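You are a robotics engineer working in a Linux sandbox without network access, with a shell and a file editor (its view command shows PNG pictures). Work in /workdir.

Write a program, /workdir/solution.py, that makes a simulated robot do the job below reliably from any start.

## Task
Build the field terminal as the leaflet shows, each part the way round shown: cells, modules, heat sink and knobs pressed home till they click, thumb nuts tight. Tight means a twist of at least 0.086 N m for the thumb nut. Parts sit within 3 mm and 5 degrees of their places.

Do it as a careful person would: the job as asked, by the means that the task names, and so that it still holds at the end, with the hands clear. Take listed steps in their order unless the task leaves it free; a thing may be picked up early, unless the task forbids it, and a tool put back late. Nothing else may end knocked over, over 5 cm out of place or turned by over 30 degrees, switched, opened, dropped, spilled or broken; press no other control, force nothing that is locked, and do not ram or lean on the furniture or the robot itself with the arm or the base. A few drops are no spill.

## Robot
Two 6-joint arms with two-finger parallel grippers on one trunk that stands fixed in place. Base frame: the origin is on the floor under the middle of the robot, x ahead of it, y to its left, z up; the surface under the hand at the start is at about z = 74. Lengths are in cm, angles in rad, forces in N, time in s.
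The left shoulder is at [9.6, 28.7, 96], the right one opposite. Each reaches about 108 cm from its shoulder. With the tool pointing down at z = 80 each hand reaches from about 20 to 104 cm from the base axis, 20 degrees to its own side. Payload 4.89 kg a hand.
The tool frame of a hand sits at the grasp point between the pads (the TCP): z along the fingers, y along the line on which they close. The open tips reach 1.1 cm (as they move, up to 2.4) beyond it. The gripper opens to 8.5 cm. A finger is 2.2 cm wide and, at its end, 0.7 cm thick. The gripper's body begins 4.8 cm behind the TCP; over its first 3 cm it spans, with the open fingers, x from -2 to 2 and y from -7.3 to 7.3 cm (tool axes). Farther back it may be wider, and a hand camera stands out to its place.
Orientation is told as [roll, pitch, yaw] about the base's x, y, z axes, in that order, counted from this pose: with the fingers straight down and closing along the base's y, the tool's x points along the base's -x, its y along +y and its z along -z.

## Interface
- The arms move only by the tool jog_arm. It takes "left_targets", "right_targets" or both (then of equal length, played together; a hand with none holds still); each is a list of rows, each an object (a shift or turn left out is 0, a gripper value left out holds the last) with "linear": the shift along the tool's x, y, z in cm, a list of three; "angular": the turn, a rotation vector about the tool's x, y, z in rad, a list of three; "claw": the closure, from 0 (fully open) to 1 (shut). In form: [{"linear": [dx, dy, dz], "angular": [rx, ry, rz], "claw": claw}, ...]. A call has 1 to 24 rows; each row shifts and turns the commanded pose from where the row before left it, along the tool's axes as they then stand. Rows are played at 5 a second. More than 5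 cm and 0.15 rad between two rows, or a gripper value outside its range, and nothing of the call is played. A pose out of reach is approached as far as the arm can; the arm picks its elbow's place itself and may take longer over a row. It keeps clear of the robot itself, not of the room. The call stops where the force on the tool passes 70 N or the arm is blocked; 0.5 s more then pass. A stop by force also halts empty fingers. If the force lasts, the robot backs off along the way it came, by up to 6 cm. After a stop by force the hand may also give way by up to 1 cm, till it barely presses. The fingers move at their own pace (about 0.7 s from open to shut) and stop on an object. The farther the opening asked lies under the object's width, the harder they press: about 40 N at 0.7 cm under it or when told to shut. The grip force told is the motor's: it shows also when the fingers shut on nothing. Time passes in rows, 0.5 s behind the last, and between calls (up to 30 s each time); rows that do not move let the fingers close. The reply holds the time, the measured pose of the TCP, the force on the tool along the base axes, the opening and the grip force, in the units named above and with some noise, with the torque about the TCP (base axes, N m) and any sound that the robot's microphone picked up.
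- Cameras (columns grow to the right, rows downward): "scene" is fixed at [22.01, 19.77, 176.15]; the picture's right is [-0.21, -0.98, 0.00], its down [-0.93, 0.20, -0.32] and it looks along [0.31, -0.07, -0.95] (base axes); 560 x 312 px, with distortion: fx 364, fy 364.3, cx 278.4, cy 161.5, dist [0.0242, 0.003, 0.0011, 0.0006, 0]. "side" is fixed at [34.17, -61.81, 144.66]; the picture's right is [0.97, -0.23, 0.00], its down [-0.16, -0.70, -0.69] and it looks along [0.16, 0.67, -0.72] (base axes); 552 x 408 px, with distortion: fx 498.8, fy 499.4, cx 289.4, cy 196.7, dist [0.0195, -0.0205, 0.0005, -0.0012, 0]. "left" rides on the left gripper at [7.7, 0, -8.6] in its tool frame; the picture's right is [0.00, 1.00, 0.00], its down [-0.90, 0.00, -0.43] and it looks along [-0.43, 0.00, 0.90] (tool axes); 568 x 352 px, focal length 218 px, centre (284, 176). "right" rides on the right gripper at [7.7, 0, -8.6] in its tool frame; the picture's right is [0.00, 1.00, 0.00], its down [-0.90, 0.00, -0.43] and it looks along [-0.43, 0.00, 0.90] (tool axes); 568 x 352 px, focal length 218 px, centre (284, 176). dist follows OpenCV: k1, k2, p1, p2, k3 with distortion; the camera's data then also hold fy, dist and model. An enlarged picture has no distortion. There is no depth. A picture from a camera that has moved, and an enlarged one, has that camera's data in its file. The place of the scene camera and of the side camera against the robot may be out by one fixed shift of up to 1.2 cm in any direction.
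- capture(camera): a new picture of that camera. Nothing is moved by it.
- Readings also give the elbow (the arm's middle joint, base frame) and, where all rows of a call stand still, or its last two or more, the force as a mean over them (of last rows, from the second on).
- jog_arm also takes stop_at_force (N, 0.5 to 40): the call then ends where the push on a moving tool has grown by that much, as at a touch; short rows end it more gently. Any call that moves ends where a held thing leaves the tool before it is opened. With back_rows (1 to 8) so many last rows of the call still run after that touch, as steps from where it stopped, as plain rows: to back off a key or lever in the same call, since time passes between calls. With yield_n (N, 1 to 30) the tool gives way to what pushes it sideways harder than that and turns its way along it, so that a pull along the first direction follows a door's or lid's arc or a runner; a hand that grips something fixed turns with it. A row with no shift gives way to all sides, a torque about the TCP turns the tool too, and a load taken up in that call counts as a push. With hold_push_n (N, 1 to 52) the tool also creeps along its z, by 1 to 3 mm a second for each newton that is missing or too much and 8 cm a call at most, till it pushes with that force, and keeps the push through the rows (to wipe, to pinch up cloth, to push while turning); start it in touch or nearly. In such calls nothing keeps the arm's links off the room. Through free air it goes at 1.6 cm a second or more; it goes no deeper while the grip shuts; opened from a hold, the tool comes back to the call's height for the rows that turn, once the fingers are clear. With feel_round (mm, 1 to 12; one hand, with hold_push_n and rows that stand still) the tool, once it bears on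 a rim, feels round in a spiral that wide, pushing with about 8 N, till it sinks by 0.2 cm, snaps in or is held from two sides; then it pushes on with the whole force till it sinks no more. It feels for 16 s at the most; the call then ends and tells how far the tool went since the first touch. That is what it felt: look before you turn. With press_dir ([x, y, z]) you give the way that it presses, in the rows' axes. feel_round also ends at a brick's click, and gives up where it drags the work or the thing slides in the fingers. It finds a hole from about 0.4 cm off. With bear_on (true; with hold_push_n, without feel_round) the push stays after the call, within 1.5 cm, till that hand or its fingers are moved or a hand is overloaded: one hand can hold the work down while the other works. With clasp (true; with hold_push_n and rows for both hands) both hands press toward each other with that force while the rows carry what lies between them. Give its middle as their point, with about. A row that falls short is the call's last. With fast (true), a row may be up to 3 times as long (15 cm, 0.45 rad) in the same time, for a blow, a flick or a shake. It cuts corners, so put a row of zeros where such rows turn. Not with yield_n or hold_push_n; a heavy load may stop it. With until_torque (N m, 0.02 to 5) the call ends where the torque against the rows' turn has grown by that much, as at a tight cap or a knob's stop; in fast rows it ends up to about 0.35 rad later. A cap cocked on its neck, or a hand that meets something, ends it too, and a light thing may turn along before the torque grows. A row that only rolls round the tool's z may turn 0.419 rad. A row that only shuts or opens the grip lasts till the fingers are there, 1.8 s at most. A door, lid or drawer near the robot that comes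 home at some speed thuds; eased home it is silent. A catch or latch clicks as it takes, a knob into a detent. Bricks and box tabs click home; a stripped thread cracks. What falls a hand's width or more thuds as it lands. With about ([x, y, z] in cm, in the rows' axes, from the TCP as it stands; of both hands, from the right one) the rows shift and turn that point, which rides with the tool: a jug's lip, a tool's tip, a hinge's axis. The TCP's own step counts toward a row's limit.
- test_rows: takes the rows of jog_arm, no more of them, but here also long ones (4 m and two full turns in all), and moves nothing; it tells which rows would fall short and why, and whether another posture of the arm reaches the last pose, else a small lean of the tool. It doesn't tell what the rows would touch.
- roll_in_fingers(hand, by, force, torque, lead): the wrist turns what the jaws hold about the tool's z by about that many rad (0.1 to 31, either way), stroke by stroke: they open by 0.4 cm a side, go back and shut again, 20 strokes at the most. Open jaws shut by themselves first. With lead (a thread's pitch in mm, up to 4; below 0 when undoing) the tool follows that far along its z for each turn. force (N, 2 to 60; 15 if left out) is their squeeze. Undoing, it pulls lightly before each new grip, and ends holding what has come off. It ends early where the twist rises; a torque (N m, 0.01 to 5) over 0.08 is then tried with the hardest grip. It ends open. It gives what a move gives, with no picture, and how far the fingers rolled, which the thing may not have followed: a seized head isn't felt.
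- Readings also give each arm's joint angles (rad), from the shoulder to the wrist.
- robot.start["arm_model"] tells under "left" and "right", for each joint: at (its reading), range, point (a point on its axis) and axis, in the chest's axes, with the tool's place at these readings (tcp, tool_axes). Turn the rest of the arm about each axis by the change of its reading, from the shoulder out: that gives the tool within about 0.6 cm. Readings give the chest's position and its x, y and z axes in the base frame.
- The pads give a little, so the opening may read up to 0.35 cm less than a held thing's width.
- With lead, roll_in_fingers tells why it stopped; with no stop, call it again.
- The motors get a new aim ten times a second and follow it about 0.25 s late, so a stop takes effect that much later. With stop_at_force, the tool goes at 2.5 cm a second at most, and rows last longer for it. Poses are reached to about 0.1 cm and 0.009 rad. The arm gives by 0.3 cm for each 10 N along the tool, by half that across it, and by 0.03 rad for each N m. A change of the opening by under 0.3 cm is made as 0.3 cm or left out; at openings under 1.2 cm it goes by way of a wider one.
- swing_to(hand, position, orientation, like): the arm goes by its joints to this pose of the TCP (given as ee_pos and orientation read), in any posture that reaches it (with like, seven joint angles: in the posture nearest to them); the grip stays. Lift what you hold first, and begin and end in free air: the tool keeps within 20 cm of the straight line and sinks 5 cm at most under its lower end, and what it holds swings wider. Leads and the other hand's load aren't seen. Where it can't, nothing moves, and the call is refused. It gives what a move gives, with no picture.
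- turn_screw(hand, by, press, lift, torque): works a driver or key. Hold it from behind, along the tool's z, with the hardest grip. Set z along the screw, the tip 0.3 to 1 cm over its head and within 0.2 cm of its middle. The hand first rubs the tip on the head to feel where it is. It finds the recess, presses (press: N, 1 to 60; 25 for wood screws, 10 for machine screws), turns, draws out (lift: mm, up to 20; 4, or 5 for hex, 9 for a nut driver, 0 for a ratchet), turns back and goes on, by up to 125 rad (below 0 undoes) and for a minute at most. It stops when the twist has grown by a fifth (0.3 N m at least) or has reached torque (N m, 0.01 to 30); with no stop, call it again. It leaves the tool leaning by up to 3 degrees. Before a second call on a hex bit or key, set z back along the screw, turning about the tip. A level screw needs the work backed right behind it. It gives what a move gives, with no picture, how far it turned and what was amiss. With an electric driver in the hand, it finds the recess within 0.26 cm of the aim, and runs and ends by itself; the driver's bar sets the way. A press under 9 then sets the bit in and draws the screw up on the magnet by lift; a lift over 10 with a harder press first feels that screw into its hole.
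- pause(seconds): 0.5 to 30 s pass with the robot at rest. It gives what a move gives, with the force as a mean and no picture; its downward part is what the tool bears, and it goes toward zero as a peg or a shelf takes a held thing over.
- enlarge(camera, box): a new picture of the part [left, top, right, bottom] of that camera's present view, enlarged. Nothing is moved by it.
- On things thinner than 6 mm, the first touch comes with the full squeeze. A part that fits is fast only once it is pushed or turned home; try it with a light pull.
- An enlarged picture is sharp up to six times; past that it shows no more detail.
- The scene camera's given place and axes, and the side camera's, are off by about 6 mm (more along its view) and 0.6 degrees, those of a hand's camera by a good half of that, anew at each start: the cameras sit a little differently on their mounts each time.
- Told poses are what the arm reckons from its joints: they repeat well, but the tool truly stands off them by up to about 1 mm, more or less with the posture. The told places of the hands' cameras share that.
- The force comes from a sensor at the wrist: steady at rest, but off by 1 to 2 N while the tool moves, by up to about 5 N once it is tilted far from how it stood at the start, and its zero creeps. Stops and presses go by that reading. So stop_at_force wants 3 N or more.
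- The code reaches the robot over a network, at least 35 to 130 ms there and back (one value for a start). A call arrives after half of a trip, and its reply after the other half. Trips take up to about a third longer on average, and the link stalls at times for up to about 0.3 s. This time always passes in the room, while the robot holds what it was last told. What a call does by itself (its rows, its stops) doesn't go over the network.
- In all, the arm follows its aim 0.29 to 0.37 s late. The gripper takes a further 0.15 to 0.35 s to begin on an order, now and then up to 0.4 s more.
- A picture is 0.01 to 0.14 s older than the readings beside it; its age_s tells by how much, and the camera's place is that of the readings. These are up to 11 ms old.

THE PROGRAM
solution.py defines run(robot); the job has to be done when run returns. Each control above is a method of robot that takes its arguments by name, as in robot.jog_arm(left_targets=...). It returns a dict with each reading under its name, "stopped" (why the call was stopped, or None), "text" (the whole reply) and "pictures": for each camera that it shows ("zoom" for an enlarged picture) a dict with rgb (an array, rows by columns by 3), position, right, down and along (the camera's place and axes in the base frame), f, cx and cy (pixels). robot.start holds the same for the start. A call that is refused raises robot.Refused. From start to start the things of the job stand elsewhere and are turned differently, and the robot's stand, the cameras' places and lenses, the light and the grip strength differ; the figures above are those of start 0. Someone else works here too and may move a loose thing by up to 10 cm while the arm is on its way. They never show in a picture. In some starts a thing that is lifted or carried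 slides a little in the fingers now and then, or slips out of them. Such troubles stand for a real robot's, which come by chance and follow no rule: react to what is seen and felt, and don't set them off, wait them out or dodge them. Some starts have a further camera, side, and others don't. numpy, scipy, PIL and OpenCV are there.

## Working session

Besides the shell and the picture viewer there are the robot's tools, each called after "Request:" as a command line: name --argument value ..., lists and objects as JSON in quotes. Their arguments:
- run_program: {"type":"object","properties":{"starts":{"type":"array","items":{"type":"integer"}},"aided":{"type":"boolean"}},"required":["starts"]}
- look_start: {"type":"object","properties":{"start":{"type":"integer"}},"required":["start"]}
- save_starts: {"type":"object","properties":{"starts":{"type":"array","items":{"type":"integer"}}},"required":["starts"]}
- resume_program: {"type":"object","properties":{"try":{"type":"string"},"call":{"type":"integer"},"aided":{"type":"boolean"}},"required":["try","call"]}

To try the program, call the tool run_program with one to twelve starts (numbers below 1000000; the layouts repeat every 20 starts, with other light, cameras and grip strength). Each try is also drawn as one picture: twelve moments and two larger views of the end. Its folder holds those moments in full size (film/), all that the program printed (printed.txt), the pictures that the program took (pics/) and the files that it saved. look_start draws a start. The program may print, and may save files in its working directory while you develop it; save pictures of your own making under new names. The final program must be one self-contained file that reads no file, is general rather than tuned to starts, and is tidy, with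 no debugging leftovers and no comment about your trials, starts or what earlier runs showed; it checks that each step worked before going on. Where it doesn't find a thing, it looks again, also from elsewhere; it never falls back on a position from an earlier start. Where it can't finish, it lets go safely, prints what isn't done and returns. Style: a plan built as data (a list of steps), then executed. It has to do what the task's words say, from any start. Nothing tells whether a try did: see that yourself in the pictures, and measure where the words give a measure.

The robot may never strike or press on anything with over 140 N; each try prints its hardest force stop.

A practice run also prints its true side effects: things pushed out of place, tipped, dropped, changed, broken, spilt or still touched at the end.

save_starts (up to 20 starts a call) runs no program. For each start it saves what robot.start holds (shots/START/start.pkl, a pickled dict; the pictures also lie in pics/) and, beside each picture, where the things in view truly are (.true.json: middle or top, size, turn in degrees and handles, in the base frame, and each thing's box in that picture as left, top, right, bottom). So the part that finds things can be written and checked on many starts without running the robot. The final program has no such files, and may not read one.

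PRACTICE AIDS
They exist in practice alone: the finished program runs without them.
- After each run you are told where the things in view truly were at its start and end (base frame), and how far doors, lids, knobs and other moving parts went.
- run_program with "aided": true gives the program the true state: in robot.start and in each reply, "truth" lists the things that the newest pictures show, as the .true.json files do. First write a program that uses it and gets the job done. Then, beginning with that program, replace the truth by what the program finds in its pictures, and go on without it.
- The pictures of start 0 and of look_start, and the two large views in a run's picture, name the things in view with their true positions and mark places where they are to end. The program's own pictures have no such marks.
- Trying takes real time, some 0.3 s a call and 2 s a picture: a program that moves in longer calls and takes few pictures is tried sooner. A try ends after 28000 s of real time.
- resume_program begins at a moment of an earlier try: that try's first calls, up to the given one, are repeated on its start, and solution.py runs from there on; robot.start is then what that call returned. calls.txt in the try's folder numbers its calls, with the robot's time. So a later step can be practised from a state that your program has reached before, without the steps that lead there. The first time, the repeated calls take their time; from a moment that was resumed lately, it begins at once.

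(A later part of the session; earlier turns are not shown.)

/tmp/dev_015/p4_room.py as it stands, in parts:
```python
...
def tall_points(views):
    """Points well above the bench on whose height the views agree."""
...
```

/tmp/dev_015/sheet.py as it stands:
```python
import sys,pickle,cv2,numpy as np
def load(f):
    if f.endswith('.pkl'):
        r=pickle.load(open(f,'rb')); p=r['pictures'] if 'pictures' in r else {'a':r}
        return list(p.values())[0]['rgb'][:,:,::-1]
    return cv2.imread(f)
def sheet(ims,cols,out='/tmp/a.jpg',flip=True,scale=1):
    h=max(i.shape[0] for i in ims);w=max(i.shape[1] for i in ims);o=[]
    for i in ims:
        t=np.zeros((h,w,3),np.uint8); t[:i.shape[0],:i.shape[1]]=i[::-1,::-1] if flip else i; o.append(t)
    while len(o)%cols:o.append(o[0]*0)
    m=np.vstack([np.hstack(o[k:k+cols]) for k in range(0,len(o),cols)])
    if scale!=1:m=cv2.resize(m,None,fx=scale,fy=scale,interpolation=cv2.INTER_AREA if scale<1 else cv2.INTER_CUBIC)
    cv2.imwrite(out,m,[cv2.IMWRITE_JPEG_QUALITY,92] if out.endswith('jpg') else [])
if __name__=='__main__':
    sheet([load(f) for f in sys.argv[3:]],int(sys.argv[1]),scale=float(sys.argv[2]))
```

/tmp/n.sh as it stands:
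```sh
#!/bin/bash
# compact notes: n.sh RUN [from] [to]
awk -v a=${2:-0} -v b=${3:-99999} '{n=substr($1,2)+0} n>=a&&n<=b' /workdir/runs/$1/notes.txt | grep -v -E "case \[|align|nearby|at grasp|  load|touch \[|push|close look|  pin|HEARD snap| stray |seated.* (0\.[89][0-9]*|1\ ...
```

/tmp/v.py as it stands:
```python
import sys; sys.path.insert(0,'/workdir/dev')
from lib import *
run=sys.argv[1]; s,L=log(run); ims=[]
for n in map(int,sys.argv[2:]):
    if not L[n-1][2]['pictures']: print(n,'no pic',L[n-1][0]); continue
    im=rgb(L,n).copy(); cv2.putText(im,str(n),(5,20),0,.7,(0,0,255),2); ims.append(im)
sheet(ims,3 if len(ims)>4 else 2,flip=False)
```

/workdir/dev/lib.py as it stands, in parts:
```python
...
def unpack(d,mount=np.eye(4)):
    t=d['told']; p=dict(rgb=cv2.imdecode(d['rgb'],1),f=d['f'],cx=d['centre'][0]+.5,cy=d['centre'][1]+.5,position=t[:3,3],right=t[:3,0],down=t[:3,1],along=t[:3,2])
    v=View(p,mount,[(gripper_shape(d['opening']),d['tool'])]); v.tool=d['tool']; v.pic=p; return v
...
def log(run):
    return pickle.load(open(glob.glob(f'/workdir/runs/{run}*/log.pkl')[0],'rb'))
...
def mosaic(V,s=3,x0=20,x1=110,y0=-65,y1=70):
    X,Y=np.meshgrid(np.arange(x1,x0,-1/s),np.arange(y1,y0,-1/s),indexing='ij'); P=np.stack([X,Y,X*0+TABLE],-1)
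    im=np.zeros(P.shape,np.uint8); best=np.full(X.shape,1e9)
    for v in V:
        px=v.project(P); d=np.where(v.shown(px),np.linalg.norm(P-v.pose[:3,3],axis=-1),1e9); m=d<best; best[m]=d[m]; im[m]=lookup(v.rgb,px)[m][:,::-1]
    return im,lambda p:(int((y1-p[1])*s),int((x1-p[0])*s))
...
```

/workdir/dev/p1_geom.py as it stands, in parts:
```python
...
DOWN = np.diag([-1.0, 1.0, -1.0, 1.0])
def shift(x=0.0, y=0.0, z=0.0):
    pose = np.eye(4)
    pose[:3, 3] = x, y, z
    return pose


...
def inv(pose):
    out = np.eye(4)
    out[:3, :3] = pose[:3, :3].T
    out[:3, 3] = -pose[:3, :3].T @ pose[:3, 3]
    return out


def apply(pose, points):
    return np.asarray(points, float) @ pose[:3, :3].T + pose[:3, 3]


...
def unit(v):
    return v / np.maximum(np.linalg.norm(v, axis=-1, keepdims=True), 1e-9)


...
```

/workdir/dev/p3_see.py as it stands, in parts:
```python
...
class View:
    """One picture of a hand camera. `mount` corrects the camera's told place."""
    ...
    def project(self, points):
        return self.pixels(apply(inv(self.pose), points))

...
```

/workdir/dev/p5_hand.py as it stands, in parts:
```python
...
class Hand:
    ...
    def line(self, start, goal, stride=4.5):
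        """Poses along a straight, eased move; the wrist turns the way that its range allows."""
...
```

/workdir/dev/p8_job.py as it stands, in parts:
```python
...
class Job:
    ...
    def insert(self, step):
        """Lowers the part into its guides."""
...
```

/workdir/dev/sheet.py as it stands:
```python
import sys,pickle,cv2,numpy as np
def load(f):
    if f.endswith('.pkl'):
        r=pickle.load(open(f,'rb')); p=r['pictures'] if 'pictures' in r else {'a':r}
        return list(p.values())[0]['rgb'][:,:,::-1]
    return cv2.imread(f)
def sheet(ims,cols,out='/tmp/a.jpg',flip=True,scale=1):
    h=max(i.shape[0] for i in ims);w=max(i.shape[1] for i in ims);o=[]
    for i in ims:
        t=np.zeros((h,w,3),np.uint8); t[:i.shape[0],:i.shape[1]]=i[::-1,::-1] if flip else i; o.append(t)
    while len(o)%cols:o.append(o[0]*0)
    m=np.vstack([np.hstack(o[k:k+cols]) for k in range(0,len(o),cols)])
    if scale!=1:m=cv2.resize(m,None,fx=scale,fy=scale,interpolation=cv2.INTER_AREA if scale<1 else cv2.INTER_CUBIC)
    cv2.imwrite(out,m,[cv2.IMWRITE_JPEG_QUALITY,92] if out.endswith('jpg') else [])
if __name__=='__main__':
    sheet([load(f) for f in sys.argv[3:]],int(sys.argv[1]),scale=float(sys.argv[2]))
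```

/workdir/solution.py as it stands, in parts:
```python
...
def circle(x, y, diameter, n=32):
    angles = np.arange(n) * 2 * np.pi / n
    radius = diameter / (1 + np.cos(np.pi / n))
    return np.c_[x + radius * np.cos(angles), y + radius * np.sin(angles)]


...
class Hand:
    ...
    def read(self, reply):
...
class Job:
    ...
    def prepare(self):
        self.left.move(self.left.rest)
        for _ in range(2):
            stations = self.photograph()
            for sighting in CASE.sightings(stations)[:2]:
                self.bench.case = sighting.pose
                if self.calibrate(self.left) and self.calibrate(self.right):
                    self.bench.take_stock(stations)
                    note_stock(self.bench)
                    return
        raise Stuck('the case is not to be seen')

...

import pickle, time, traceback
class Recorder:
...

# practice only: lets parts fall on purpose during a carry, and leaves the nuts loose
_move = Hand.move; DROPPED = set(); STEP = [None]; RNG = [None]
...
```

View /workdir/runs/016_start3/film.png

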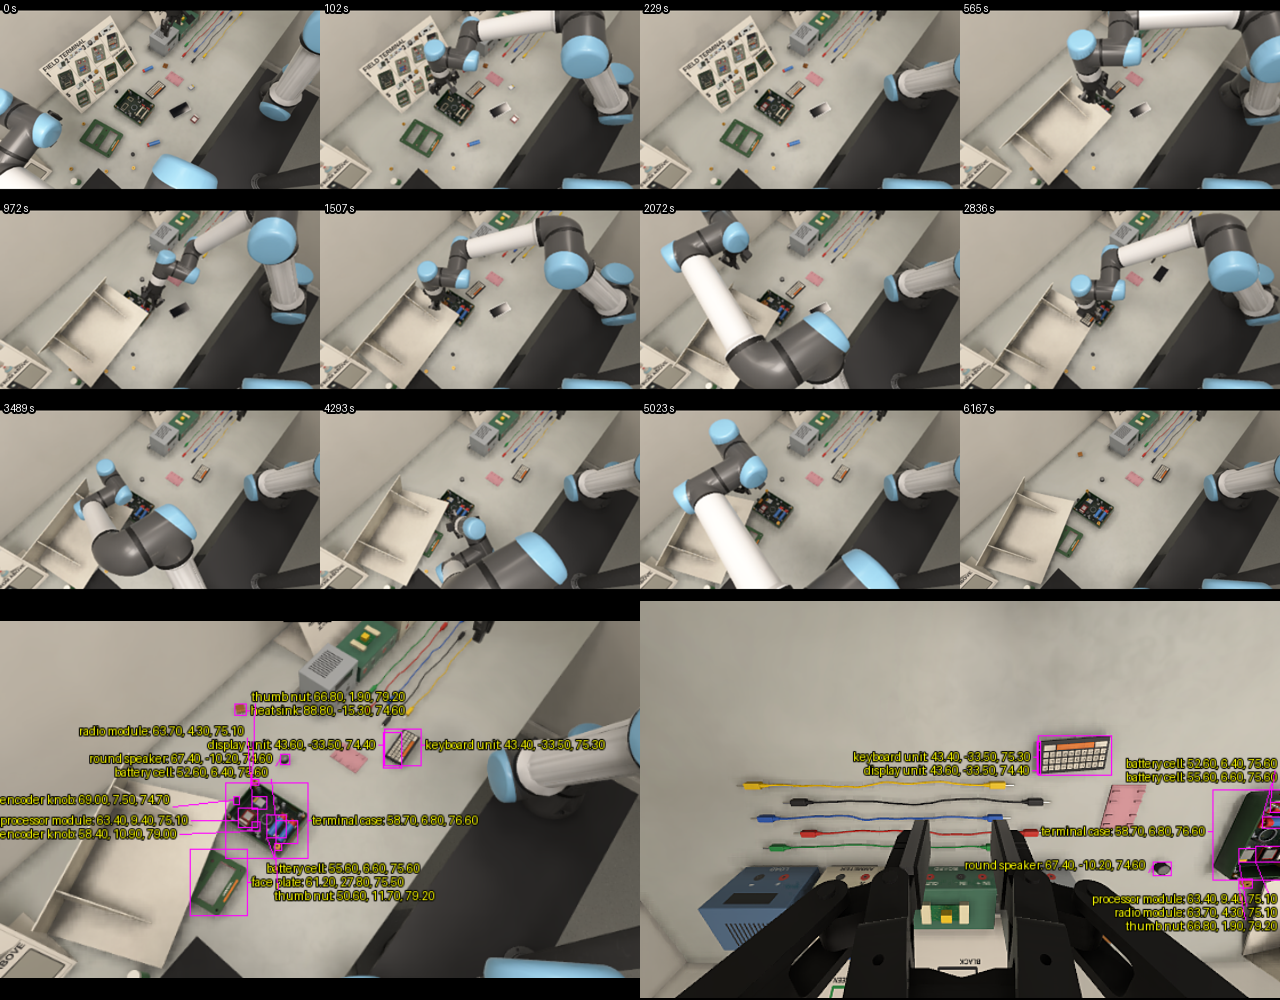

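```bash
cd /workdir; /tmp/n.sh 016_start3 0 290 | head -70; echo; /tmp/n.sh 016_start6 | grep -v shut | grep -v "grasp ('[a-z]*', [0-9.]*, 0, 0, [1-9]" | cut -c1-80 | head -130
```

```text
[69] calibrated left [-0.07 -0.13 0.55 -0.01 0. 0. 59.16 5.52 -1.51] 0.9
[82] calibrated right [-0.07 0.34 0.47 -0. 0. -0. 59.12 5.63 -1.5 ] 0.91
[82] ===== radio module
[82] grasp ('right', 4.71, 0, 0, 8.5)
[90] shut 2.42 34.0 [-0.2 0.3 0.1]
[108] ===== processor module
[108] grasp ('right', 0.0, 0, 0, 2.0)
[116] shut 3.2 34.6 [-0.2 0.2 0.3]
[135] ===== front cell
[135] grasp ('left', 0.0, 0, 0, 6.3)
[144] shut 1.83 33.9 [-0.4 0.1 0.3]
[148] DROPPED [48.45 10.64 85.17] -0.7
[148] TROUBLE dropped on purpose
[160] closer 0.97 [49.34 12.86 74.05] 0.02 1.16
[160] grasp ('left', 4.71, 0, -0.25, 1.7)
[168] shut 6.47 35.1 [-0.7 1.2 1. ]
[173] put down [43.48 5.04 74.04] 0.01 -0.25
[175] grasp ('left', 3.14, 0, 0, 2.9)
[183] shut 1.79 31.4 [-0.4 -0.3 0.1]
[204] ===== back cell
[204] grasp ('right', 3.14, 0, 0, 5.1)
[213] shut 1.83 35.8 [0. 0.2 0.8]
[215] STOP stopped in row 9 (right hand): the held thing left the tool; the commanded pose is now the measured one
[215] TROUBLE the right arm was stopped: stopped in row 9 (right hand): the held thing left the tool; the commanded pose is now th
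[227] closer 0.87 [ 69.38 -17.15 73.97] 0.0 1.22
[227] grasp ('right', 3.14, 0, 0, 4.8)
[235] shut 1.79 29.9 [0.1 0.1 0.5]
[255] ===== speaker
[267] closer 0.89 [ 87.32 -21.72 74.09] 0.07 0.01
[267] grasp ('right', 5.76, 0, 0, 0.3)
[275] shut 2.57 32.4 [-0.5 0.6 0.4]
[280] DROPPED [64.01 1.77 83.87] -0.0
[280] TROUBLE dropped on purpose

[69] calibrated left [-0.23 -0.34 0.19 0. 0. 0.01 56.49 1.64 -1.47] 0.9
[82] calibrated right [ 0.19 -0.11 0.21 -0. -0. 0.01 56.6 1.66 -1.47] 0.87
[82] ===== radio module
[110] ===== processor module
[138] ===== front cell
[164] ===== back cell
[176] DROPPED [50.23 -5.99 85.35] 0.7
[176] TROUBLE dropped on purpose
[188] closer 0.5 [52.08 -0.4 72.97] 0.09 2.37
[256] closer 0.72 [ 40.97 -21.26 74.17] 0.08 1.5
[283] ===== speaker
[295] DROPPED [53.56 -0.53 84.65] -0.4
[295] TROUBLE dropped on purpose
[307] closer 1.0 [56.79 -2.37 75.86] 2.8 3.14
[307] grasp ('right', 1.31, 2, -0.85, -0.1)
[310] touched on the way down [ 0.54 -0.04 1.34]
[323] closer 0.65 [59.01 -2.03 75.4 ] 3.09 -3.13
[323] grasp ('right', 5.24, 2, 0.85, 0.0)
[325] touched on the way down [-0.01 -0.09 3.24]
[338] closer 1.0 [58.82 -1.82 75.23] 1.93 1.57
[338] grasp ('right', 3.14, -1, 0.5, -0.5)
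[340] touched on the way down [-0.08 1.08 2.94]
[353] closer 0.81 [57.42 -1.46 75.54] 1.59 1.64
[353] grasp ('right', 0.0, 1, -0.5, 0.2)
[356] touched on the way down [-0.13 0.37 1.31]
[369] closer 0.55 [56.69 6.06 74.7 ] 0.69 0.1
[369] grasp ('right', 0.52, 0, 0, -0.9)
[384] closer 0.98 [56.94 -1.52 74.76] 1.6 0.24
[384] grasp ('right', 3.14, -1, 0.25, -0.7)
[386] touched on the way down [0.17 0. 3.52]
[399] closer 0.61 [57.78 -0.73 76.5 ] 2.73 -3.13
[399] grasp ('right', 5.24, 2, -0.5, 0.1)
[410] put down [41.41 -0.16 75.73] 1.78 0.87
[425] closer 0.0 [51.2 5.35 75.87] 2.79 -3.14
[425] grasp ('left', 2.88, -1, 0.25, -0.4)
[428] touched on the way down [1.57 0.35 3.27]
[441] closer 0.9 [42.01 -0.01 75.18] 3.12 3.14
[441] grasp ('left', 0.0, 2, -0.85, 3.3)
[452] put down [40.4 -0.2 75.45] 1.41 0.87
[466] closer 0.88 [40.29 -0.01 75.23] 1.58 1.73
[466] grasp ('left', 0.0, 1, -0.85, 1.5)
[476] put down [40.51 2. 74.83] 0.0 0.71
[507] ===== heat sink
[520] DROPPED [63.72 4.67 83.78] -0.0
[520] TROUBLE dropped on purpose
[532] closer 0.7 [63.53 1.99 76.48] 2.6 -0.18
[532] grasp ('right', 3.14, 2, -0.85, -0.4)
[535] touched on the way down [ 0.39 -0.3 1.09]
[548] closer 0.69 [63.54 1.99 76.52] 2.61 1.32
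[548] grasp ('right', 4.71, 2, -0.85, -0.4)
[551] touched on the way down [ 0.5 -0.33 1.06]
[564] closer 0.68 [63.54 1.96 76.44] 2.61 -0.17
[564] grasp ('right', 0.0, 2, 0.85, -0.4)
[568] touched on the way down [ 0.59 -0.33 1.23]
[582] closer 0.66 [63.66 1.93 76.58] 2.45 -0.15
[582] grasp ('left', 1.57, 2, 0.85, -0.3)
[586] touched on the way down [ 0.59 -0.28 0.89]
[599] closer 0.76 [63.3 1.99 76.44] 2.55 1.33
[599] grasp ('left', 0.0, 2, -0.85, -0.3)
[602] touched on the way down [ 0.56 -0.32 1.05]
[615] closer 0.56 [62.95 2.21 75.23] 1.83 2.85
[615] grasp ('left', 0.0, 1, -0.25, -0.2)
[618] touched on the way down [-0.24 0.04 1.26]
[631] closer 0.71 [63.21 2.08 76.34] 2.47 1.36
[631] grasp ('left', 4.71, 2, -0.5, -0.4)
[633] touched on the way down [ 1.56 -0.38 1.99]
[646] closer 0.54 [63.46 1.89 75.38] 2.49 1.38
[646] grasp ('left', 1.57, 2, 0.25, 0.3)
[656] put down [40.12 2.03 76.49] 2.25 -0.87
[670] closer 0.77 [39.88 1.69 75.01] 2.88 2.97
[670] grasp ('left', 4.71, 2, -0.85, 3.2)
[689] closer 0.77 [39.86 1.72 75.1 ] 2.89 -1.75
[689] grasp ('left', 4.71, 2, -0.85, 3.3)
[700] put down [38.93 1.49 75.62] 1.5 0.87
[714] closer 0.78 [38.96 1.57 75.25] 1.59 1.48
[714] grasp ('left', 0.0, 1, -0.85, 1.6)
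[724] put down [39.08 3.65 74.83] 0.01 0.7
[756] ===== display
[769] DROPPED [57.88 -4.61 83.22] 0.0
[769] TROUBLE dropped on purpose
[781] closer 0.76 [58.59 -9.94 73.4 ] 0.13 -2.54
[781] grasp ('right', 3.14, 0, -0.5, -0.1)
[784] touched on the way down [-0.03 0.12 0.71]
[797] closer 0.72 [58.56 -9.73 74.05] 0.02 0.6
[797] grasp ('right', 0.0, 0, 0, -0.6)
[826] ===== keyboard
[839] DROPPED [40.88 -8.04 83.23] 0.0
[839] TROUBLE dropped on purpose
[851] closer 0.71 [39.59 -9.57 74.01] 0.01 0.69
[878] ===== face plate
[892] DROPPED [55.54 6.11 83.47] 0.0
[892] TROUBLE dropped on purpose
[904] closer 0.77 [58.16 11.58 76.74] 0.39 -1.74
[927] ===== knob 1
[955] ===== knob 2
[968] DROPPED [53.18 10.42 83.51] -0.0
[968] TROUBLE dropped on purpose
[980] closer 0.84 [51.32 13.31 75.3 ] 3.09 -3.14
[1008] ===== thumb nut 1
[1031] ===== thumb nut 2
[1043] DROPPED [59.45 15.55 83.54] 0.0
[1043] TROUBLE dropped on purpose
[1055] closer 0.77 [66.16 17.6 74.74] 1.64 1.17
[1055] grasp ('left', 3.14, -1, 0.85, 4.8)
[1065] put down [70.59 27.4 75.03] 0.0 -0.73
[1092] ===== thumb nut 3
[1104] DROPPED [59.95 19.03 83.53] 0.0
[1104] TROUBLE dropped on purpose
[1116] closer 0.87 [57.38 20.29 74. ] 0.05 -0.0
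[1139] ===== thumb nut 4
[1151] DROPPED [52.1 -7.23 83.7 ] -0.0
[1151] TROUBLE dropped on purpose
[1163] closer 0.83 [ 53.01 -12.32 74.76] 1.57 -2.81
[1163] grasp ('right', 0.0, 1, -0.85, 3.6)
[1175] put down [ 52.52 -11.02 74.89] 0.01 0.72
```

```bash
cd /workdir; cat > /tmp/q.py <<'E'
import sys; sys.path.insert(0,'/workdir/dev')
from lib import *
s,L=log(sys.argv[1])
for n in range(int(sys.argv[2]),int(sys.argv[3])+1):
    nm,k,r=L[n-1]; h='left' if 'left_targets' in k or k.get('camera')=='left' or k.get('hand')=='left' else 'right'
    print(n,int(r['time_s']),nm[:4],h[0],len(k.get(h+'_targets',[])) or '',np.array(r[h+'_ee_pos']).round(1),np.array(r[h+'_orientation']).round(2),np.array(r[h+'_ft_force']).round(0),r[h+'_grip_width'],'F' if 'stop_at_force' in k else '',(r['stopped'] or '')[:30],r.get('heard') or '')
E
python3 /tmp/q.py 016_start3 254 284 | sed -E 's/ +/ /g'; grep -E "^\[82 .*speaker" runs/016_start3/notes.txt; python3 /tmp/v.py 016_start3 257 259 261 270 282 284
```

```text
[82 115s] speaker [(0.76, 87.3, -21.8), (0.65, 59.5, -3.3)]Traceback (most recent call last):
  File "/tmp/q.py", line 6, in <module>
    print(n,int(r['time_s']),nm[:4],h[0],len(k.get(h+'_targets',[])) or '',np.array(r[h+'_ee_pos']).round(1),np.array(r[h+'_orientation']).round(2),np.array(r[h+'_ft_force']).round(0),r[h+'_grip_width'],'F' if 'stop_at_force' in k else '',(r['stopped'] or '')[:30],r.get('heard') or '')
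                ~^^^^^^^^^^
KeyError: 'time_s'
```

View /tmp/a.jpg

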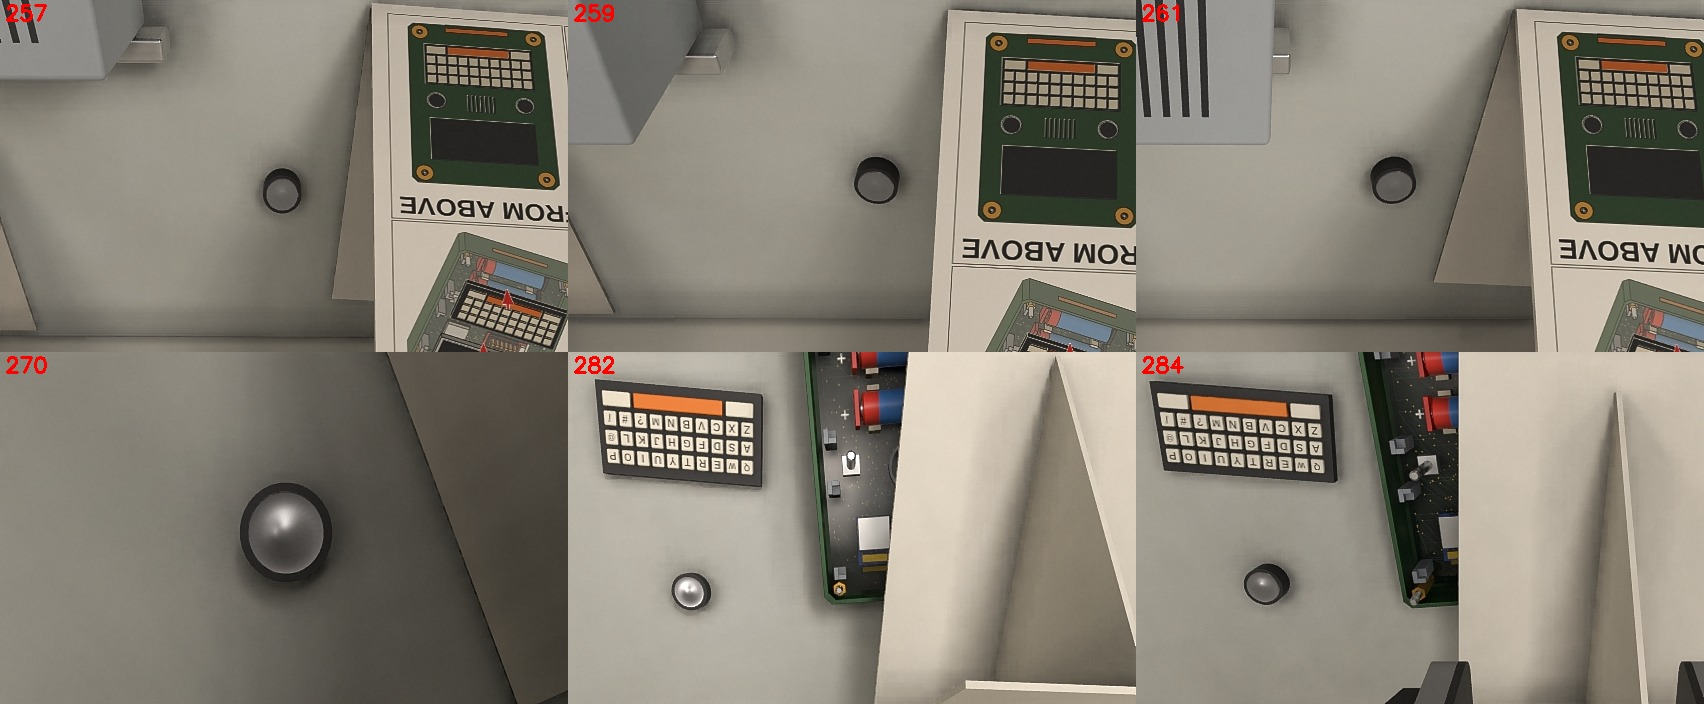

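```bash
cd /workdir; sed -i "s/    nm,k,r=L\[n-1\];/    nm,k,r=L[n-1]\n    if 'time_s' not in r: print(n,nm); continue\n   /" /tmp/q.py; python3 /tmp/q.py 016_start3 266 283 | sed -E 's/ +/ /g'; python3 - <<'E'
import sys; sys.path.insert(0,'/workdir/dev')
from lib import *
s,L=log('016_start3')
print(L[280][2].keys()); 
for n in (278,279):
    print(n,[(np.round(r['linear'],1).tolist(),np.round(r['angular'],2).tolist()) for r in L[n-1][1]['right_targets']][::2])
print(L[269][2].get('truth'))
E
ls runs/016_start3/film | head -20
```

```text
266 486 jog_ r 9 [ 67.2 -30.8 110.4] [ 0. -0.35 0. ] [ 0. -0. -1.] 2.18 
267 enlarge
268 490 jog_ r 13 [ 92.6 -24.6 85.9] [ 0. 0. -0.52] [-0. 0. 0.] 4.02 
269 capture
270 enlarge
271 492 jog_ r 4 [ 87.3 -21.7 83.9] [ 0. 0. -0.52] [-1. -0. -0.] 4.02 
272 496 jog_ r 16 [ 87.3 -21.7 78.5] [ 0. 0. -0.52] [0. 0. 0.] 4.02 F 
273 498 jog_ r 8 [ 87.3 -21.7 77. ] [ 0. 0. -0.52] [-0. 0. 0.] 4.02 F 
274 enlarge
275 500 jog_ r 4 [ 87.3 -21.7 77. ] [ 0. 0. -0.52] [-0. 1. 0.] 2.57 
276 enlarge
277 503 jog_ r 10 [ 87.3 -21.7 83.4] [ 0. 0. -0.52] [-0. 0. -0.] 2.57 
278 509 jog_ r 24 [71.6 -7.5 92.4] [ 0. 0. -0.24] [ 1. -0. 0.] 2.57 
279 512 jog_ r 13 [68.4 -2.6 83.8] [ 0. 0. -0.14] [1. 0. 0.] 2.57 
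280 514 jog_ r 6 [64. 1.8 83.9] [ 0. 0. -0.14] [0. 0. 0.] 4.06 
281 517 jog_ r 11 [ 71.1 1.8 106.9] [0. 0.06 0. ] [0. 0. 0.] 4.06 
282 enlarge
283 520 jog_ r 9 [ 59.1 10.8 107. ] [0. 0.06 0. ] [0. 0. 0.] 4.06 
dict_keys(['stopped', 'text', 'time_s', 'left_ee_pos', 'left_orientation', 'left_ft_force', 'left_mean force', 'left_moment', 'left_grip_width', 'left_gripper_force', 'left_joint angles', 'left_elbow', 'right_ee_pos', 'right_orientation', 'right_ft_force', 'right_mean force', 'right_moment', 'right_grip_width', 'right_gripper_force', 'right_joint angles', 'right_elbow', "right joints allow a turn about the tool's z of", 'chest position', 'chest axes', 'truth', 'pictures'])
278 [([0.0, 0.0, -0.4], [0.0, 0.0, 0.0]), ([0.0, 0.0, -1.5], [0.0, 0.0, 0.0]), ([0.0, 0.0, -1.5], [0.0, 0.0, 0.0]), ([0.0, 0.0, -1.0], [0.0, 0.0, 0.0]), ([0.4, -0.2, 0.0], [0.0, 0.0, 0.0]), ([1.3, -0.8, 0.0], [0.0, 0.0, 0.0]), ([0.9, -0.5, 0.0], [0.0, 0.0, 0.0]), ([0.5, 0.3, 0.0], [-0.0, 0.0, -0.01]), ([1.7, 0.9, 0.0], [-0.0, 0.0, -0.03]), ([1.6, 1.0, 0.0], [-0.0, 0.0, -0.03]), ([1.6, 1.1, 0.0], [-0.0, 0.0, -0.03]), ([1.5, 1.2, 0.0], [-0.0, 0.0, -0.03])]
279 [([1.4, 1.3, 0.0], [-0.0, 0.0, -0.03]), ([0.9, 1.0, 0.0], [-0.0, 0.0, -0.02]), ([-0.0, -0.0, 0.5], [0.0, 0.0, 0.0]), ([-0.0, -0.0, 1.7], [0.0, 0.0, 0.0]), ([-0.0, -0.0, 1.7], [0.0, 0.0, 0.0]), ([-0.0, -0.0, 0.5], [0.0, 0.0, 0.0]), ([0.0, 0.0, 0.0], [0.0, 0.0, 0.0])]
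[{'name': 'terminal case', 'centre': [59.1, 5.5, 76.6], 'size': [13.1, 17.5, 5.1], 'yaw': -87.0, 'tilt': 0, 'foot_top_z': [74.0, 79.1]}, {'name': 'round speaker', 'centre': [87.2, -21.9, 74.6], 'size': [2.6, 2.6, 1.3], 'yaw': -148.0, 'tilt': 0, 'foot_top_z': [74.0, 75.3]}, {'name': 'keyboard unit', 'centre': [57.3, -9.8, 74.5], 'size': [10.8, 5.4, 1.1], 'yaw': -94.0, 'tilt': 0, 'foot_top_z': [74.0, 75.1]}, {'name': 'display unit', 'centre': [39.8, -8.3, 74.4], 'size': [10.8, 5.4, 0.8], 'yaw': 67.0, 'tilt': 0, 'foot_top_z': [74.0, 74.8]}, {'name': 'face plate', 'centre': [61.2, 27.8, 75.5], 'size': [13.1, 17.5, 0.7], 'yaw': -80.0, 'tilt': 0, 'foot_top_z': [75.2, 75.9]}, {'name': 'battery cell', 'centre': [56.1, 5.3, 75.6], 'size': [6.5, 1.8, 1.8], 'yaw': -86.0, 'tilt': 25, 'foot_top_z': [74.4, 76.8]}, {'name': 'battery cell', 'centre': [53.0, 5.2, 75.6], 'size': [6.5, 1.8, 1.8], 'yaw': -86.0, 'tilt': 7, 'foot_top_z': [74.6, 76.6]}, {'name': 'processor module', 'centre': [63.8, 8.1, 75.1], 'size': [4.2, 3.2, 1.0], 'yaw': -86.0, 'tilt': 0, 'foot_top_z': [74.6, 75.6]}, {'name': 'heat sink', 'centre': [62.7, -25.5, 74.6], 'size': [2.6, 2.6, 1.2], 'yaw': 109.0, 'tilt': 0, 'foot_top_z': [74.0, 75.2]}, {'name': 'radio module', 'centre': [64.1, 3.0, 75.1], 'size': [2.4, 3.2, 1.1], 'yaw': -87.0, 'tilt': 0, 'foot_top_z': [74.6, 75.7]}, {'name': 'thumb nut', 'centre': [62.1, 47.0, 74.5], 'size': [1.6, 1.6, 1.1], 'yaw': -155.0, 'tilt': 0, 'foot_top_z': [74.0, 75.1]}, {'name': 'thumb nut', 'centre': [48.5, 37.8, 74.5], 'size': [1.6, 1.6, 1.1], 'yaw': 44.0, 'tilt': 0, 'foot_top_z': [74.0, 75.1]}, {'name': 'thumb nut', 'centre': [39.6, 28.9, 74.5], 'size': [1.6, 1.6, 1.1], 'yaw': -20.0, 'tilt': 0, 'foot_top_z': [74.0, 75.1]}, {'name': 'thumb nut', 'centre': [73.8, 28.3, 74.5], 'size': [1.6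, 1.6, 1.1], 'yaw': 133.0, 'tilt': 0, 'foot_top_z': [74.0, 75.1]}, {'name': 'encoder knob', 'centre': [44.0, 24.3, 74.7], 'size': [1.8, 1.8, 1.4], 'yaw': -148.0, 'tilt': 0, 'foot_top_z': [74.0, 75.4]}, {'name': 'encoder knob', 'centre': [73.5, 4.2, 74.7], 'size': [1.8, 1.8, 1.4], 'yaw': 109.0, 'tilt': 0, 'foot_top_z': [74.0, 75.4]}]
00_0s.png
01_102s.png
02_229s.png
03_565s.png
04_972s.png
05_1507s.png
06_2072s.png
07_2836s.png
08_3489s.png
09_4293s.png
10_5023s.png
11_6167s.png
```

```bash
cd /workdir; cat > dev/replay.py <<'E'
"replays a logged run through the program that made it; stop(n) hands over the job at call n"
import sys,pickle,cv2,numpy as np,os,types
class Halt(BaseException): pass
def replay(run,until=10**9,hook=None):
    src=open(f'/workdir/runs/{run}/solution.py').read(); a=src.index('import pickle, time, traceback'); b=src.find('# practice only')
    src=src[:a]+(src[b:] if b>0 else '')
    M=types.ModuleType('sol'); sys.modules['sol']=M; G=M.__dict__; G['note']=G['note_stock']=lambda *a:None; G['six']=lambda p:np.zeros(6); exec(compile(src,'sol','exec'),G)
    start,L=pickle.load(open(f'/workdir/runs/{run}/log.pkl','rb'))
    class Fake:
        Refused=KeyError; n=0
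        def __init__(s): s.start=start
        def __getattr__(s,name):
            def call(**k):
                if s.n>=until: raise Halt
                nm,kk,r=L[s.n]; s.n+=1; assert nm==name,(s.n,nm,name)
                r=dict(r); r['pictures']={c:{**p,'rgb':cv2.imdecode(p['rgb'],1),'n':s.n} for c,p in r['pictures'].items()}; return r
            return call
    V=G['View']; vi=V.__init__; J=[]; ji=G['Job'].__init__; F=Fake()
    def init(s,p,*a): vi(s,p,*a); s.n=p['n']; s.opening=J[0].hand.opening
    def jinit(s,r): ji(s,r); J.append(s)
    V.__init__=init; G['Job'].__init__=jinit
    if hook: hook(G,F,J,L)
    try: G['run'](F)
    except Halt: pass
    except Exception as e: print('ended',F.n,repr(e)[:200])
    return J[0],G,L
E
cat > /tmp/k.py <<'E'
import sys; sys.path.insert(0,'/workdir/dev')
from lib import *
from replay import replay
T=[]
def hook(G,F,J,L):
    i=G['Skyline'].__init__
    def init(s,p): T.append(p); i(s,p)
    G['Skyline'].__init__=init
j,G,L=replay('016_start3',279,hook)
P=T[-1]; im,px=mosaic(j.bench.views,8,50,115,-50,55)
for p in P[np.argsort(P[:,2])]: cv2.circle(im,px(p),2,cv2.applyColorMap(np.uint8([[(p[2]-74)/27*255]]),cv2.COLORMAP_JET)[0,0].tolist(),-1)
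for p in [(87.3,-21.7),(81.3,-21.7),(71.6,-7.5),(68.4,-2.6)]: cv2.circle(im,px(p),4,(255,0,255),-1)
cv2.imwrite('/tmp/a.jpg',im); Q=P[(P[:,0]>70)&(abs(P[:,1]-8)<28)]; print(len(Q),Q.min(0),Q.max(0))
E
python3 /tmp/k.py
```

```text
2833 [ 78.41  -17.384  77.6  ] [88.92  25.891 92.8  ]
```

View /tmp/a.jpg

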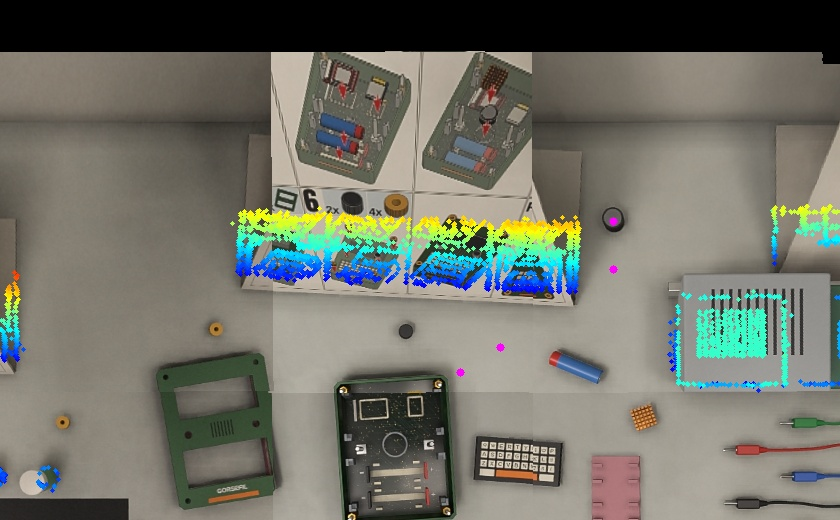

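```bash
cd /workdir; ls -l --time-style=full-iso runs/016_start*/{log.pkl,notes.txt,film.png} | awk '{print $5,$7,$9}'; awk '{n=substr($1,2)+0} n>=96&&n<=165' runs/016_start2/notes.txt | grep -v -E "stray|closer" | cut -c1-150; cat > /tmp/w.py <<'E'
import sys; sys.path.insert(0,'/workdir/dev')
from lib import *
s,L=log(sys.argv[1]); last=None
for n in range(int(sys.argv[3]),int(sys.argv[4])+1):
    t=[(x['centre'],x['yaw'],x['tilt']) for x in L[n-1][2].get('truth') or [] if sys.argv[2] in x['name']]
    if t and t!=last: print(n,t); last=t
E
python3 /tmp/w.py 016_start2 radio 90 300 | head -30
```

```text
1377796 00:00:00.000000000 runs/016_start15/film.png
99334038 15:15:42.746636942 runs/016_start15/log.pkl
39709 15:15:29.846636398 runs/016_start15/notes.txt
1399895 00:00:00.000000000 runs/016_start2/film.png
173954963 15:48:36.118720175 runs/016_start2/log.pkl
75690 15:48:26.543028093 runs/016_start2/notes.txt
1370989 00:00:00.000000000 runs/016_start3/film.png
282818582 17:01:24.194904414 runs/016_start3/log.pkl
139416 17:01:18.700320612 runs/016_start3/notes.txt
1439917 00:00:00.000000000 runs/016_start6/film.png
122845407 15:32:01.414678220 runs/016_start6/log.pkl
52881 15:31:50.862677775 runs/016_start6/notes.txt
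[107 183s]   grasp ('right', 1.57, 2, 0.85, 0.4)
[112 198s]   at grasp [-0.01  0.02 -0.01 -0.    0.    0.  ] 1.0 tool [0.09 0.06 0.22]
[113 200s]   shut 1.09 2.8 [-1.7  0.6  7.2]
[121 216s]   case [ 0.02  0.04  0.04  0.   -0.    0.  ] 0.88
[127 230s]   grasp ('right', 3.14, 2, -0.85, 0.5)
[131 241s]   at grasp [-0.01 -0.05  0.11 -0.02 -0.   -0.03] 0.42 tool [-0.02 -0.04  0.1 ]
[132 244s]   shut 2.21 1.4 [ 0.  -1.5  7.1]
[140 258s]   case [-0.01  0.01  0.01 -0.   -0.    0.  ] 0.87
[146 272s]   grasp ('right', 4.71, 2, -0.85, 0.4)
[150 283s]   at grasp [ 0.04 -0.03  0.08 -0.02 -0.03 -0.  ] 0.45 tool [ 0.02 -0.04  0.15]
[151 285s]   shut 1.39 0.4 [-0.8  0.6  4.5]
[159 300s]   case [ 0.01  0.   -0.04  0.    0.   -0.  ] 0.87
[165 314s]   grasp ('right', 3.14, 2, -0.5, -0.1)
90 [([75.3, -22.3, 74.5], 4.0, 0)]
91 [([75.5, -22.3, 74.6], 5.0, 2)]
93 [([75.4, -22.3, 81.0], 5.0, 2)]
94 [([73.4, -12.8, 81.1], 92.0, 2)]
95 [([71.5, -17.0, 75.2], -110.0, 101)]
```

```bash
cd /workdir; cat > dev/slips.py <<'E'
"lists slides and slips of held parts in aided logs"
import sys; sys.path.insert(0,'/workdir/dev')
from lib import *
for run in sys.argv[1:]:
    s,L=log(run); last={}; carries=0; ev=[]
    for n,(nm,k,r) in enumerate(L,1):
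        if 'time_s' not in r or not r.get('truth'): continue
        for h in ('left','right'):
            P=shift(*r[h+'_ee_pos']); P[:3,:3]=Rotation.from_euler('xyz',r[h+'_orientation']).as_matrix()@DOWN[:3,:3]
            if h+'_targets' not in k: continue
            if r['stopped'] and 'left the tool' in r['stopped']: ev.append((n,'OUT',last.get(h,[0])[0],P[:3,3].round(1).tolist(),r['stopped'][11:18]))
            if r[h+'_gripper_force']<8: last.pop(h,None); continue
            t=min(r['truth'],key=lambda t:np.linalg.norm(np.array(t['centre'])-apply(P,(0,0,2))))
            rel=apply(inv(P),t['centre'])
            if np.linalg.norm(rel)>4: continue
            if h not in last: carries+=1
            elif last[h][0]==t['name'] and np.linalg.norm(rel-last[h][1])>.22 and np.linalg.norm(r[h+'_ft_force'])<3 and P[2,3]>80.5: ev.append((n,t['name'],(rel-last[h][1]).round(1).tolist(),P[:3,3].round(1).tolist(),t['tilt']))
            last[h]=(t['name'],rel)
    print(run,carries); [print('  ',e) for e in ev]
E
python3 dev/slips.py 016_start15 016_start6 016_start2 016_start3 | cut -c1-120 | head -70
```

```text
016_start15 26
   (109, 'radio module', [-0.0, -0.2, 0.3], [68.1, -5.5, 85.9], 2)
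016_start6 33
016_start2 25
016_start3 26
   (215, 'OUT', 'battery cell', [69.2, -17.2, 83.7], 'row 9 (')
   (665, 'heat sink', [-0.0, 0.1, 0.3], [60.2, 5.8, 106.9], 3)
   (1092, 'OUT', 'display unit', [43.3, -33.5, 77.1], 'row 7 (')
   (1117, 'OUT', 'display unit', [49.4, -18.2, 84.0], 'row 10 ')
   (1191, 'display unit', [-0.0, -0.1, 0.3], [43.5, -33.5, 83.1], 0)
   (1325, 'keyboard unit', [0.1, -0.0, 0.4], [43.2, -33.5, 86.5], 1)
   (1969, 'OUT', 0, [57.8, 10.6, 83.3], 'row 8 (')
   (2082, 'OUT', 'thumb nut', [48.6, 37.8, 82.5], 'row 7 (')
```

```bash
cd /workdir; for n in 215 1092 1117 1969 2082; do python3 /tmp/q.py 016_start3 $((n-4)) $n | grep jog | sed -E 's/ +/ /g' | cut -c1-120; echo; done; python3 /tmp/w.py 016_start3 display 1085 1120; python3 /tmp/w.py 016_start3 knob 1960 1972;  python3 /tmp/w.py 016_start3 nut 2078 2085; python3 /tmp/q.py 016_start15 105 110 | grep jog| sed -E 's/ +/ /g' | cut -c1-120;  python3 /tmp/w.py 016_start15 radio 100 112
```

```text
211 381 jog_ r 9 [ 69.2 -17.2 77. ] [ 0. 0. -1.96] [-0. 0. 1.] 3.28 F 
213 383 jog_ r 4 [ 69.2 -17.2 77. ] [ 0. 0. -1.96] [0. 0. 1.] 1.83 
215 385 jog_ r 10 [ 69.2 -17.2 83.7] [ 0. 0. -1.96] [0. 0. 0.] 0.74 stopped in row 9 (right hand): 

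1088 2509 jog_ r 3 [63. 6.2 83.1] [0.01 0. 1.65] [-0. 0. -1.] 5.38 
1089 2515 jog_ r 24 [ 44.2 -31.7 86.6] [0. 0. 1.65] [-0. 0. -0.] 5.38 
1090 2516 jog_ r 6 [ 43.3 -33.5 82.6] [0. 0. 1.65] [-1. 0. -0.] 5.38 
1091 2520 jog_ r 13 [ 43.4 -33.5 78. ] [0. 0. 1.65] [-0. 0. -0.] 5.38 F 
1092 2522 jog_ r 19 [ 43.3 -33.5 77.1] [0. 0. 1.65] [-0. 0. -0.] 4.41 F stopped in row 7 (right hand): 

1114 2564 jog_ r 4 [ 43. -33.4 76.2] [-0. 0. -1.48] [-1. -0. 0.] 5.38 
1116 2567 jog_ r 10 [ 43. -33.4 83.1] [-0. 0. -1.48] [-0. -0. -1.] 5.38 
1117 2569 jog_ r 24 [ 49.4 -18.2 84. ] [-0. 0. -0.44] [-1. -0. -0.] 4.41 stopped in row 10 (right hand) 

1966 4394 jog_ l 11 [55.8 9.7 84.8] [ 0.15 -0.11 0.03] [-1. 0. 1.] 2.69 
1967 4398 jog_ l 16 [57.7 10.5 79.9] [ 0.15 -0.11 0.03] [-0. 0. 1.] 2.69 F 
1968 4400 jog_ l 9 [57.9 10.6 79.1] [ 0.15 -0.11 0.04] [1. 1. 1.] 2.85 F stopped in row 5 (left hand): 
1969 4402 jog_ l 8 [57.8 10.6 83.3] [ 0.14 -0.11 0.04] [-1. -0. 0.] 3.12 stopped in row 8 (left hand): 

2078 4609 jog_ l 9 [48.6 37.8 76.8] [0. 0. 0.26] [ 0. 0. -1.] 3.0 F 
2080 4611 jog_ l 4 [48.6 37.8 76.8] [0. 0. 0.26] [-0. 0. -1.] 1.48 
2082 4613 jog_ l 10 [48.6 37.8 82.5] [0. 0. 0.26] [-0. -0. -1.] 0.59 stopped in row 7 (left hand): 

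1085 [([62.5, 12.2, 83.8], 94.0, 1)]
1086 [([63.0, 6.2, 80.9], 94.0, 1)]
1087 [([63.0, 6.2, 79.9], 94.0, 1)]
1088 [([63.0, 6.2, 81.3], 94.0, 1)]
1089 [([44.1, -31.7, 84.8], 94.0, 1)]
1090 [([43.3, -33.5, 80.8], 94.0, 1)]
1091 [([43.3, -33.5, 76.1], 94.0, 1)]
1092 [([42.9, -33.5, 74.4], 95.0, 0)]
1116 [([42.9, -33.5, 81.3], 95.0, 0)]
1117 [([47.6, -20.9, 75.0], 127.0, 6)]
1960 [([44.0, 24.3, 74.7], -148.0, 0), ([69.0, 7.5, 74.7], -168.0, 0)]
2078 [([62.3, 47.7, 74.5], -161.0, 0), ([48.5, 37.8, 74.5], 44.0, 0), ([66.9, 1.9, 79.2], -47.0, 0), ([73.8, 28.3, 74.5], 133.0, 0)]
2080 [([62.3, 47.7, 74.5], -161.0, 0), ([48.6, 37.8, 74.6], 39.0, 0), ([66.9, 1.9, 79.2], -47.0, 0), ([73.8, 28.3, 74.5], 133.0, 0)]
2082 [([62.3, 47.7, 74.5], -161.0, 0), ([48.5, 37.8, 74.5], 38.0, 0), ([66.9, 1.9, 79.2], -47.0, 0), ([73.8, 28.3, 74.5], 133.0, 0)]
106 175 jog_ r 4 [ 66.2 -39.5 76.5] [-0. -0. 1.] [ 0. -0. 0.] 2.4 
108 178 jog_ r 10 [ 66.2 -39.5 83.1] [-0. -0. 1.] [ 0. 0. -0.] 2.4 
109 183 jog_ r 21 [68.1 -5.5 85.9] [-0. 0. 3.] [-0. -0. -1.] 2.21 
100 [([66.1, -39.5, 74.5], 146.0, 0)]
106 [([66.2, -39.5, 74.6], 147.0, 1)]
108 [([66.1, -39.4, 81.1], 147.0, 1)]
109 [([68.0, -5.4, 83.7], -99.0, 2)]
111 [([73.9, -6.3, 80.7], -99.0, 2)]
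112 [([73.9, -6.4, 76.8], -99.0, 1)]
```

```bash
cd /workdir; cat > /tmp/k2.py <<'E'
import sys; sys.path.insert(0,'/workdir/dev')
from lib import *
out={}
for i in (0,1,3,8,12,14,15,17):
    D=pickle.load(open(f'/workdir/runs/014_start{i}/data.pkl','rb')); V=[unpack(d) for d in D.values()]; V=[V[k:k+3] for k in range(0,27,3)]
    out[i]=np.vstack([tall_points(v) for v in V])
pickle.dump(out,open('/tmp/tall.pkl','wb'))
E
python3 /tmp/k2.py; cat > /tmp/k3.py <<'E'
import sys; sys.path.insert(0,'/workdir/dev')
from lib import *
T=pickle.load(open('/tmp/tall.pkl','rb'))
def boards(points):
    rng=np.random.default_rng(0); out=[]
    for _ in range(4):
        if len(points)<60: break
        tree=cKDTree(points); best=np.zeros(len(points),bool)
        for seed in points[rng.integers(len(points),size=150)]:
            near=points[tree.query_ball_point(seed,5)]
            if len(near)<10: continue
            n=np.linalg.svd(near-near.mean(0),full_matrices=False)[2][2]
            if 0.3<abs(n[2])<0.75:
                on=(np.abs((points-near.mean(0))@n)<0.6)&(np.linalg.norm(points-seed,axis=1)<30)
                if on.sum()>best.sum(): best=on
        if best.sum()<60: break
        P=points[best]; c=P.mean(0); n=np.linalg.svd(P-c,full_matrices=False)[2][2]; n*=np.sign(n[2]); a=unit(np.cross(n,(0,0,1))); u=np.cross(a,n)
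        out.append((c,n,a,u,P)); points=points[np.abs((points-c)@n)>1.5]
    return out
ims=[]
for i,P in T.items():
    pc=pickle.load(open(f'/workdir/shots/{i}/start.pkl','rb'))['pictures']['scene']; v=View(pc,np.eye(4),[]); im=pc['rgb'][:,:,::-1].copy()
    for c,n,a,u,Q in boards(P):
        foot=c-u*(c[2]-74)/u[2]; s=(Q-c)@a; lo,hi=np.percentile(s,[.5,99.5])
        print(i,len(Q),'foot',foot.round(1),'slope',np.degrees(np.arccos(n[2])).round(1),'yaw',np.degrees(np.arctan2(-n[1],-n[0])).round(0),'w',(hi-lo).round(1),'top',Q[:,2].max())
        for h in (0,20,30,40):
            p=v.project(np.array([foot+a*lo+u*h,foot+a*hi+u*h])).astype(int); cv2.line(im,tuple(p[0]),tuple(p[1]),(255,0,255),1)
    ims.append(im[:220])
sheet(ims,3,flip=False)
E
python3 /tmp/k3.py
```

```text
0 2453 foot [78.3  5.8 74. ] slope 59.7 yaw -1.0 w 40.4 top 91.2
0 208 foot [68.  55.7 74. ] slope 60.1 yaw 0.0 w 12.7 top 96.8
0 62 foot [ 61.5 -50.7  74. ] slope 47.9 yaw 31.0 w 14.3 top 85.2
0 95 foot [ 64.5 -40.5  74. ] slope 63.0 yaw 24.0 w 14.4 top 85.2
1 1438 foot [87.7 -2.5 74. ] slope 60.6 yaw -1.0 w 42.3 top 85.2
1 393 foot [78.3 54.3 74. ] slope 60.4 yaw 1.0 w 15.5 top 91.2
1 78 foot [71.2  0.9 74. ] slope 39.5 yaw -82.0 w 9.5 top 78.8
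1 105 foot [ 68.7 -46.4  74. ] slope 42.0 yaw 15.0 w 17.1 top 85.6
3 3001 foot [76.9  2.3 74. ] slope 60.3 yaw -3.0 w 42.1 top 92.8
3 253 foot [ 79.1 -47.5  74. ] slope 60.7 yaw -1.0 w 12.9 top 90.8
3 221 foot [67.5 55.7 74. ] slope 60.1 yaw -0.0 w 13.6 top 96.0
3 123 foot [ 59.6 -40.4  74. ] slope 46.0 yaw 15.0 w 14.2 top 85.6
8 1644 foot [83.9 -9.4 74. ] slope 59.2 yaw -0.0 w 42.8 top 87.2
8 548 foot [72.2 52.2 74. ] slope 59.8 yaw 0.0 w 23.5 top 94.8
8 80 foot [ 70.  -12.8  74. ] slope 60.8 yaw 98.0 w 7.5 top 78.8
8 94 foot [ 70.5 -47.   74. ] slope 79.5 yaw -0.0 w 15.1 top 84.8
12 2891 foot [78.1 10.4 74. ] slope 60.3 yaw 0.0 w 42.2 top 91.6
12 65 foot [67.7 58.2 74. ] slope 60.3 yaw 13.0 w 2.5 top 84.0
12 109 foot [ 61.5 -41.7  74. ] slope 56.7 yaw 8.0 w 29.6 top 86.4
14 1408 foot [83.  11.4 74. ] slope 59.8 yaw -1.0 w 42.2 top 88.4
14 125 foot [ 66.8 -40.5  74. ] slope 55.8 yaw 7.0 w 31.9 top 85.6
14 115 foot [ 84.1 -47.1  74. ] slope 59.5 yaw -0.0 w 22.5 top 87.2
15 1229 foot [88.6 -6.4 74. ] slope 59.4 yaw 0.0 w 42.3 top 84.8
15 507 foot [77.9 53.  74. ] slope 60.5 yaw 0.0 w 21.4 top 91.6
15 92 foot [ 71.4 -12.9  74. ] slope 40.9 yaw 86.0 w 15.9 top 79.2
17 1880 foot [82.7 -2.8 74. ] slope 59.0 yaw -0.0 w 42.1 top 88.4
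17 415 foot [73.8 53.6 74. ] slope 60.0 yaw -0.0 w 19.9 top 94.0
17 160 foot [ 64.  -45.9  74. ] slope 43.6 yaw 18.0 w 20.4 top 86.0
17 97 foot [66.  -0.2 74. ] slope 39.0 yaw -86.0 w 14.9 top 79.2
```

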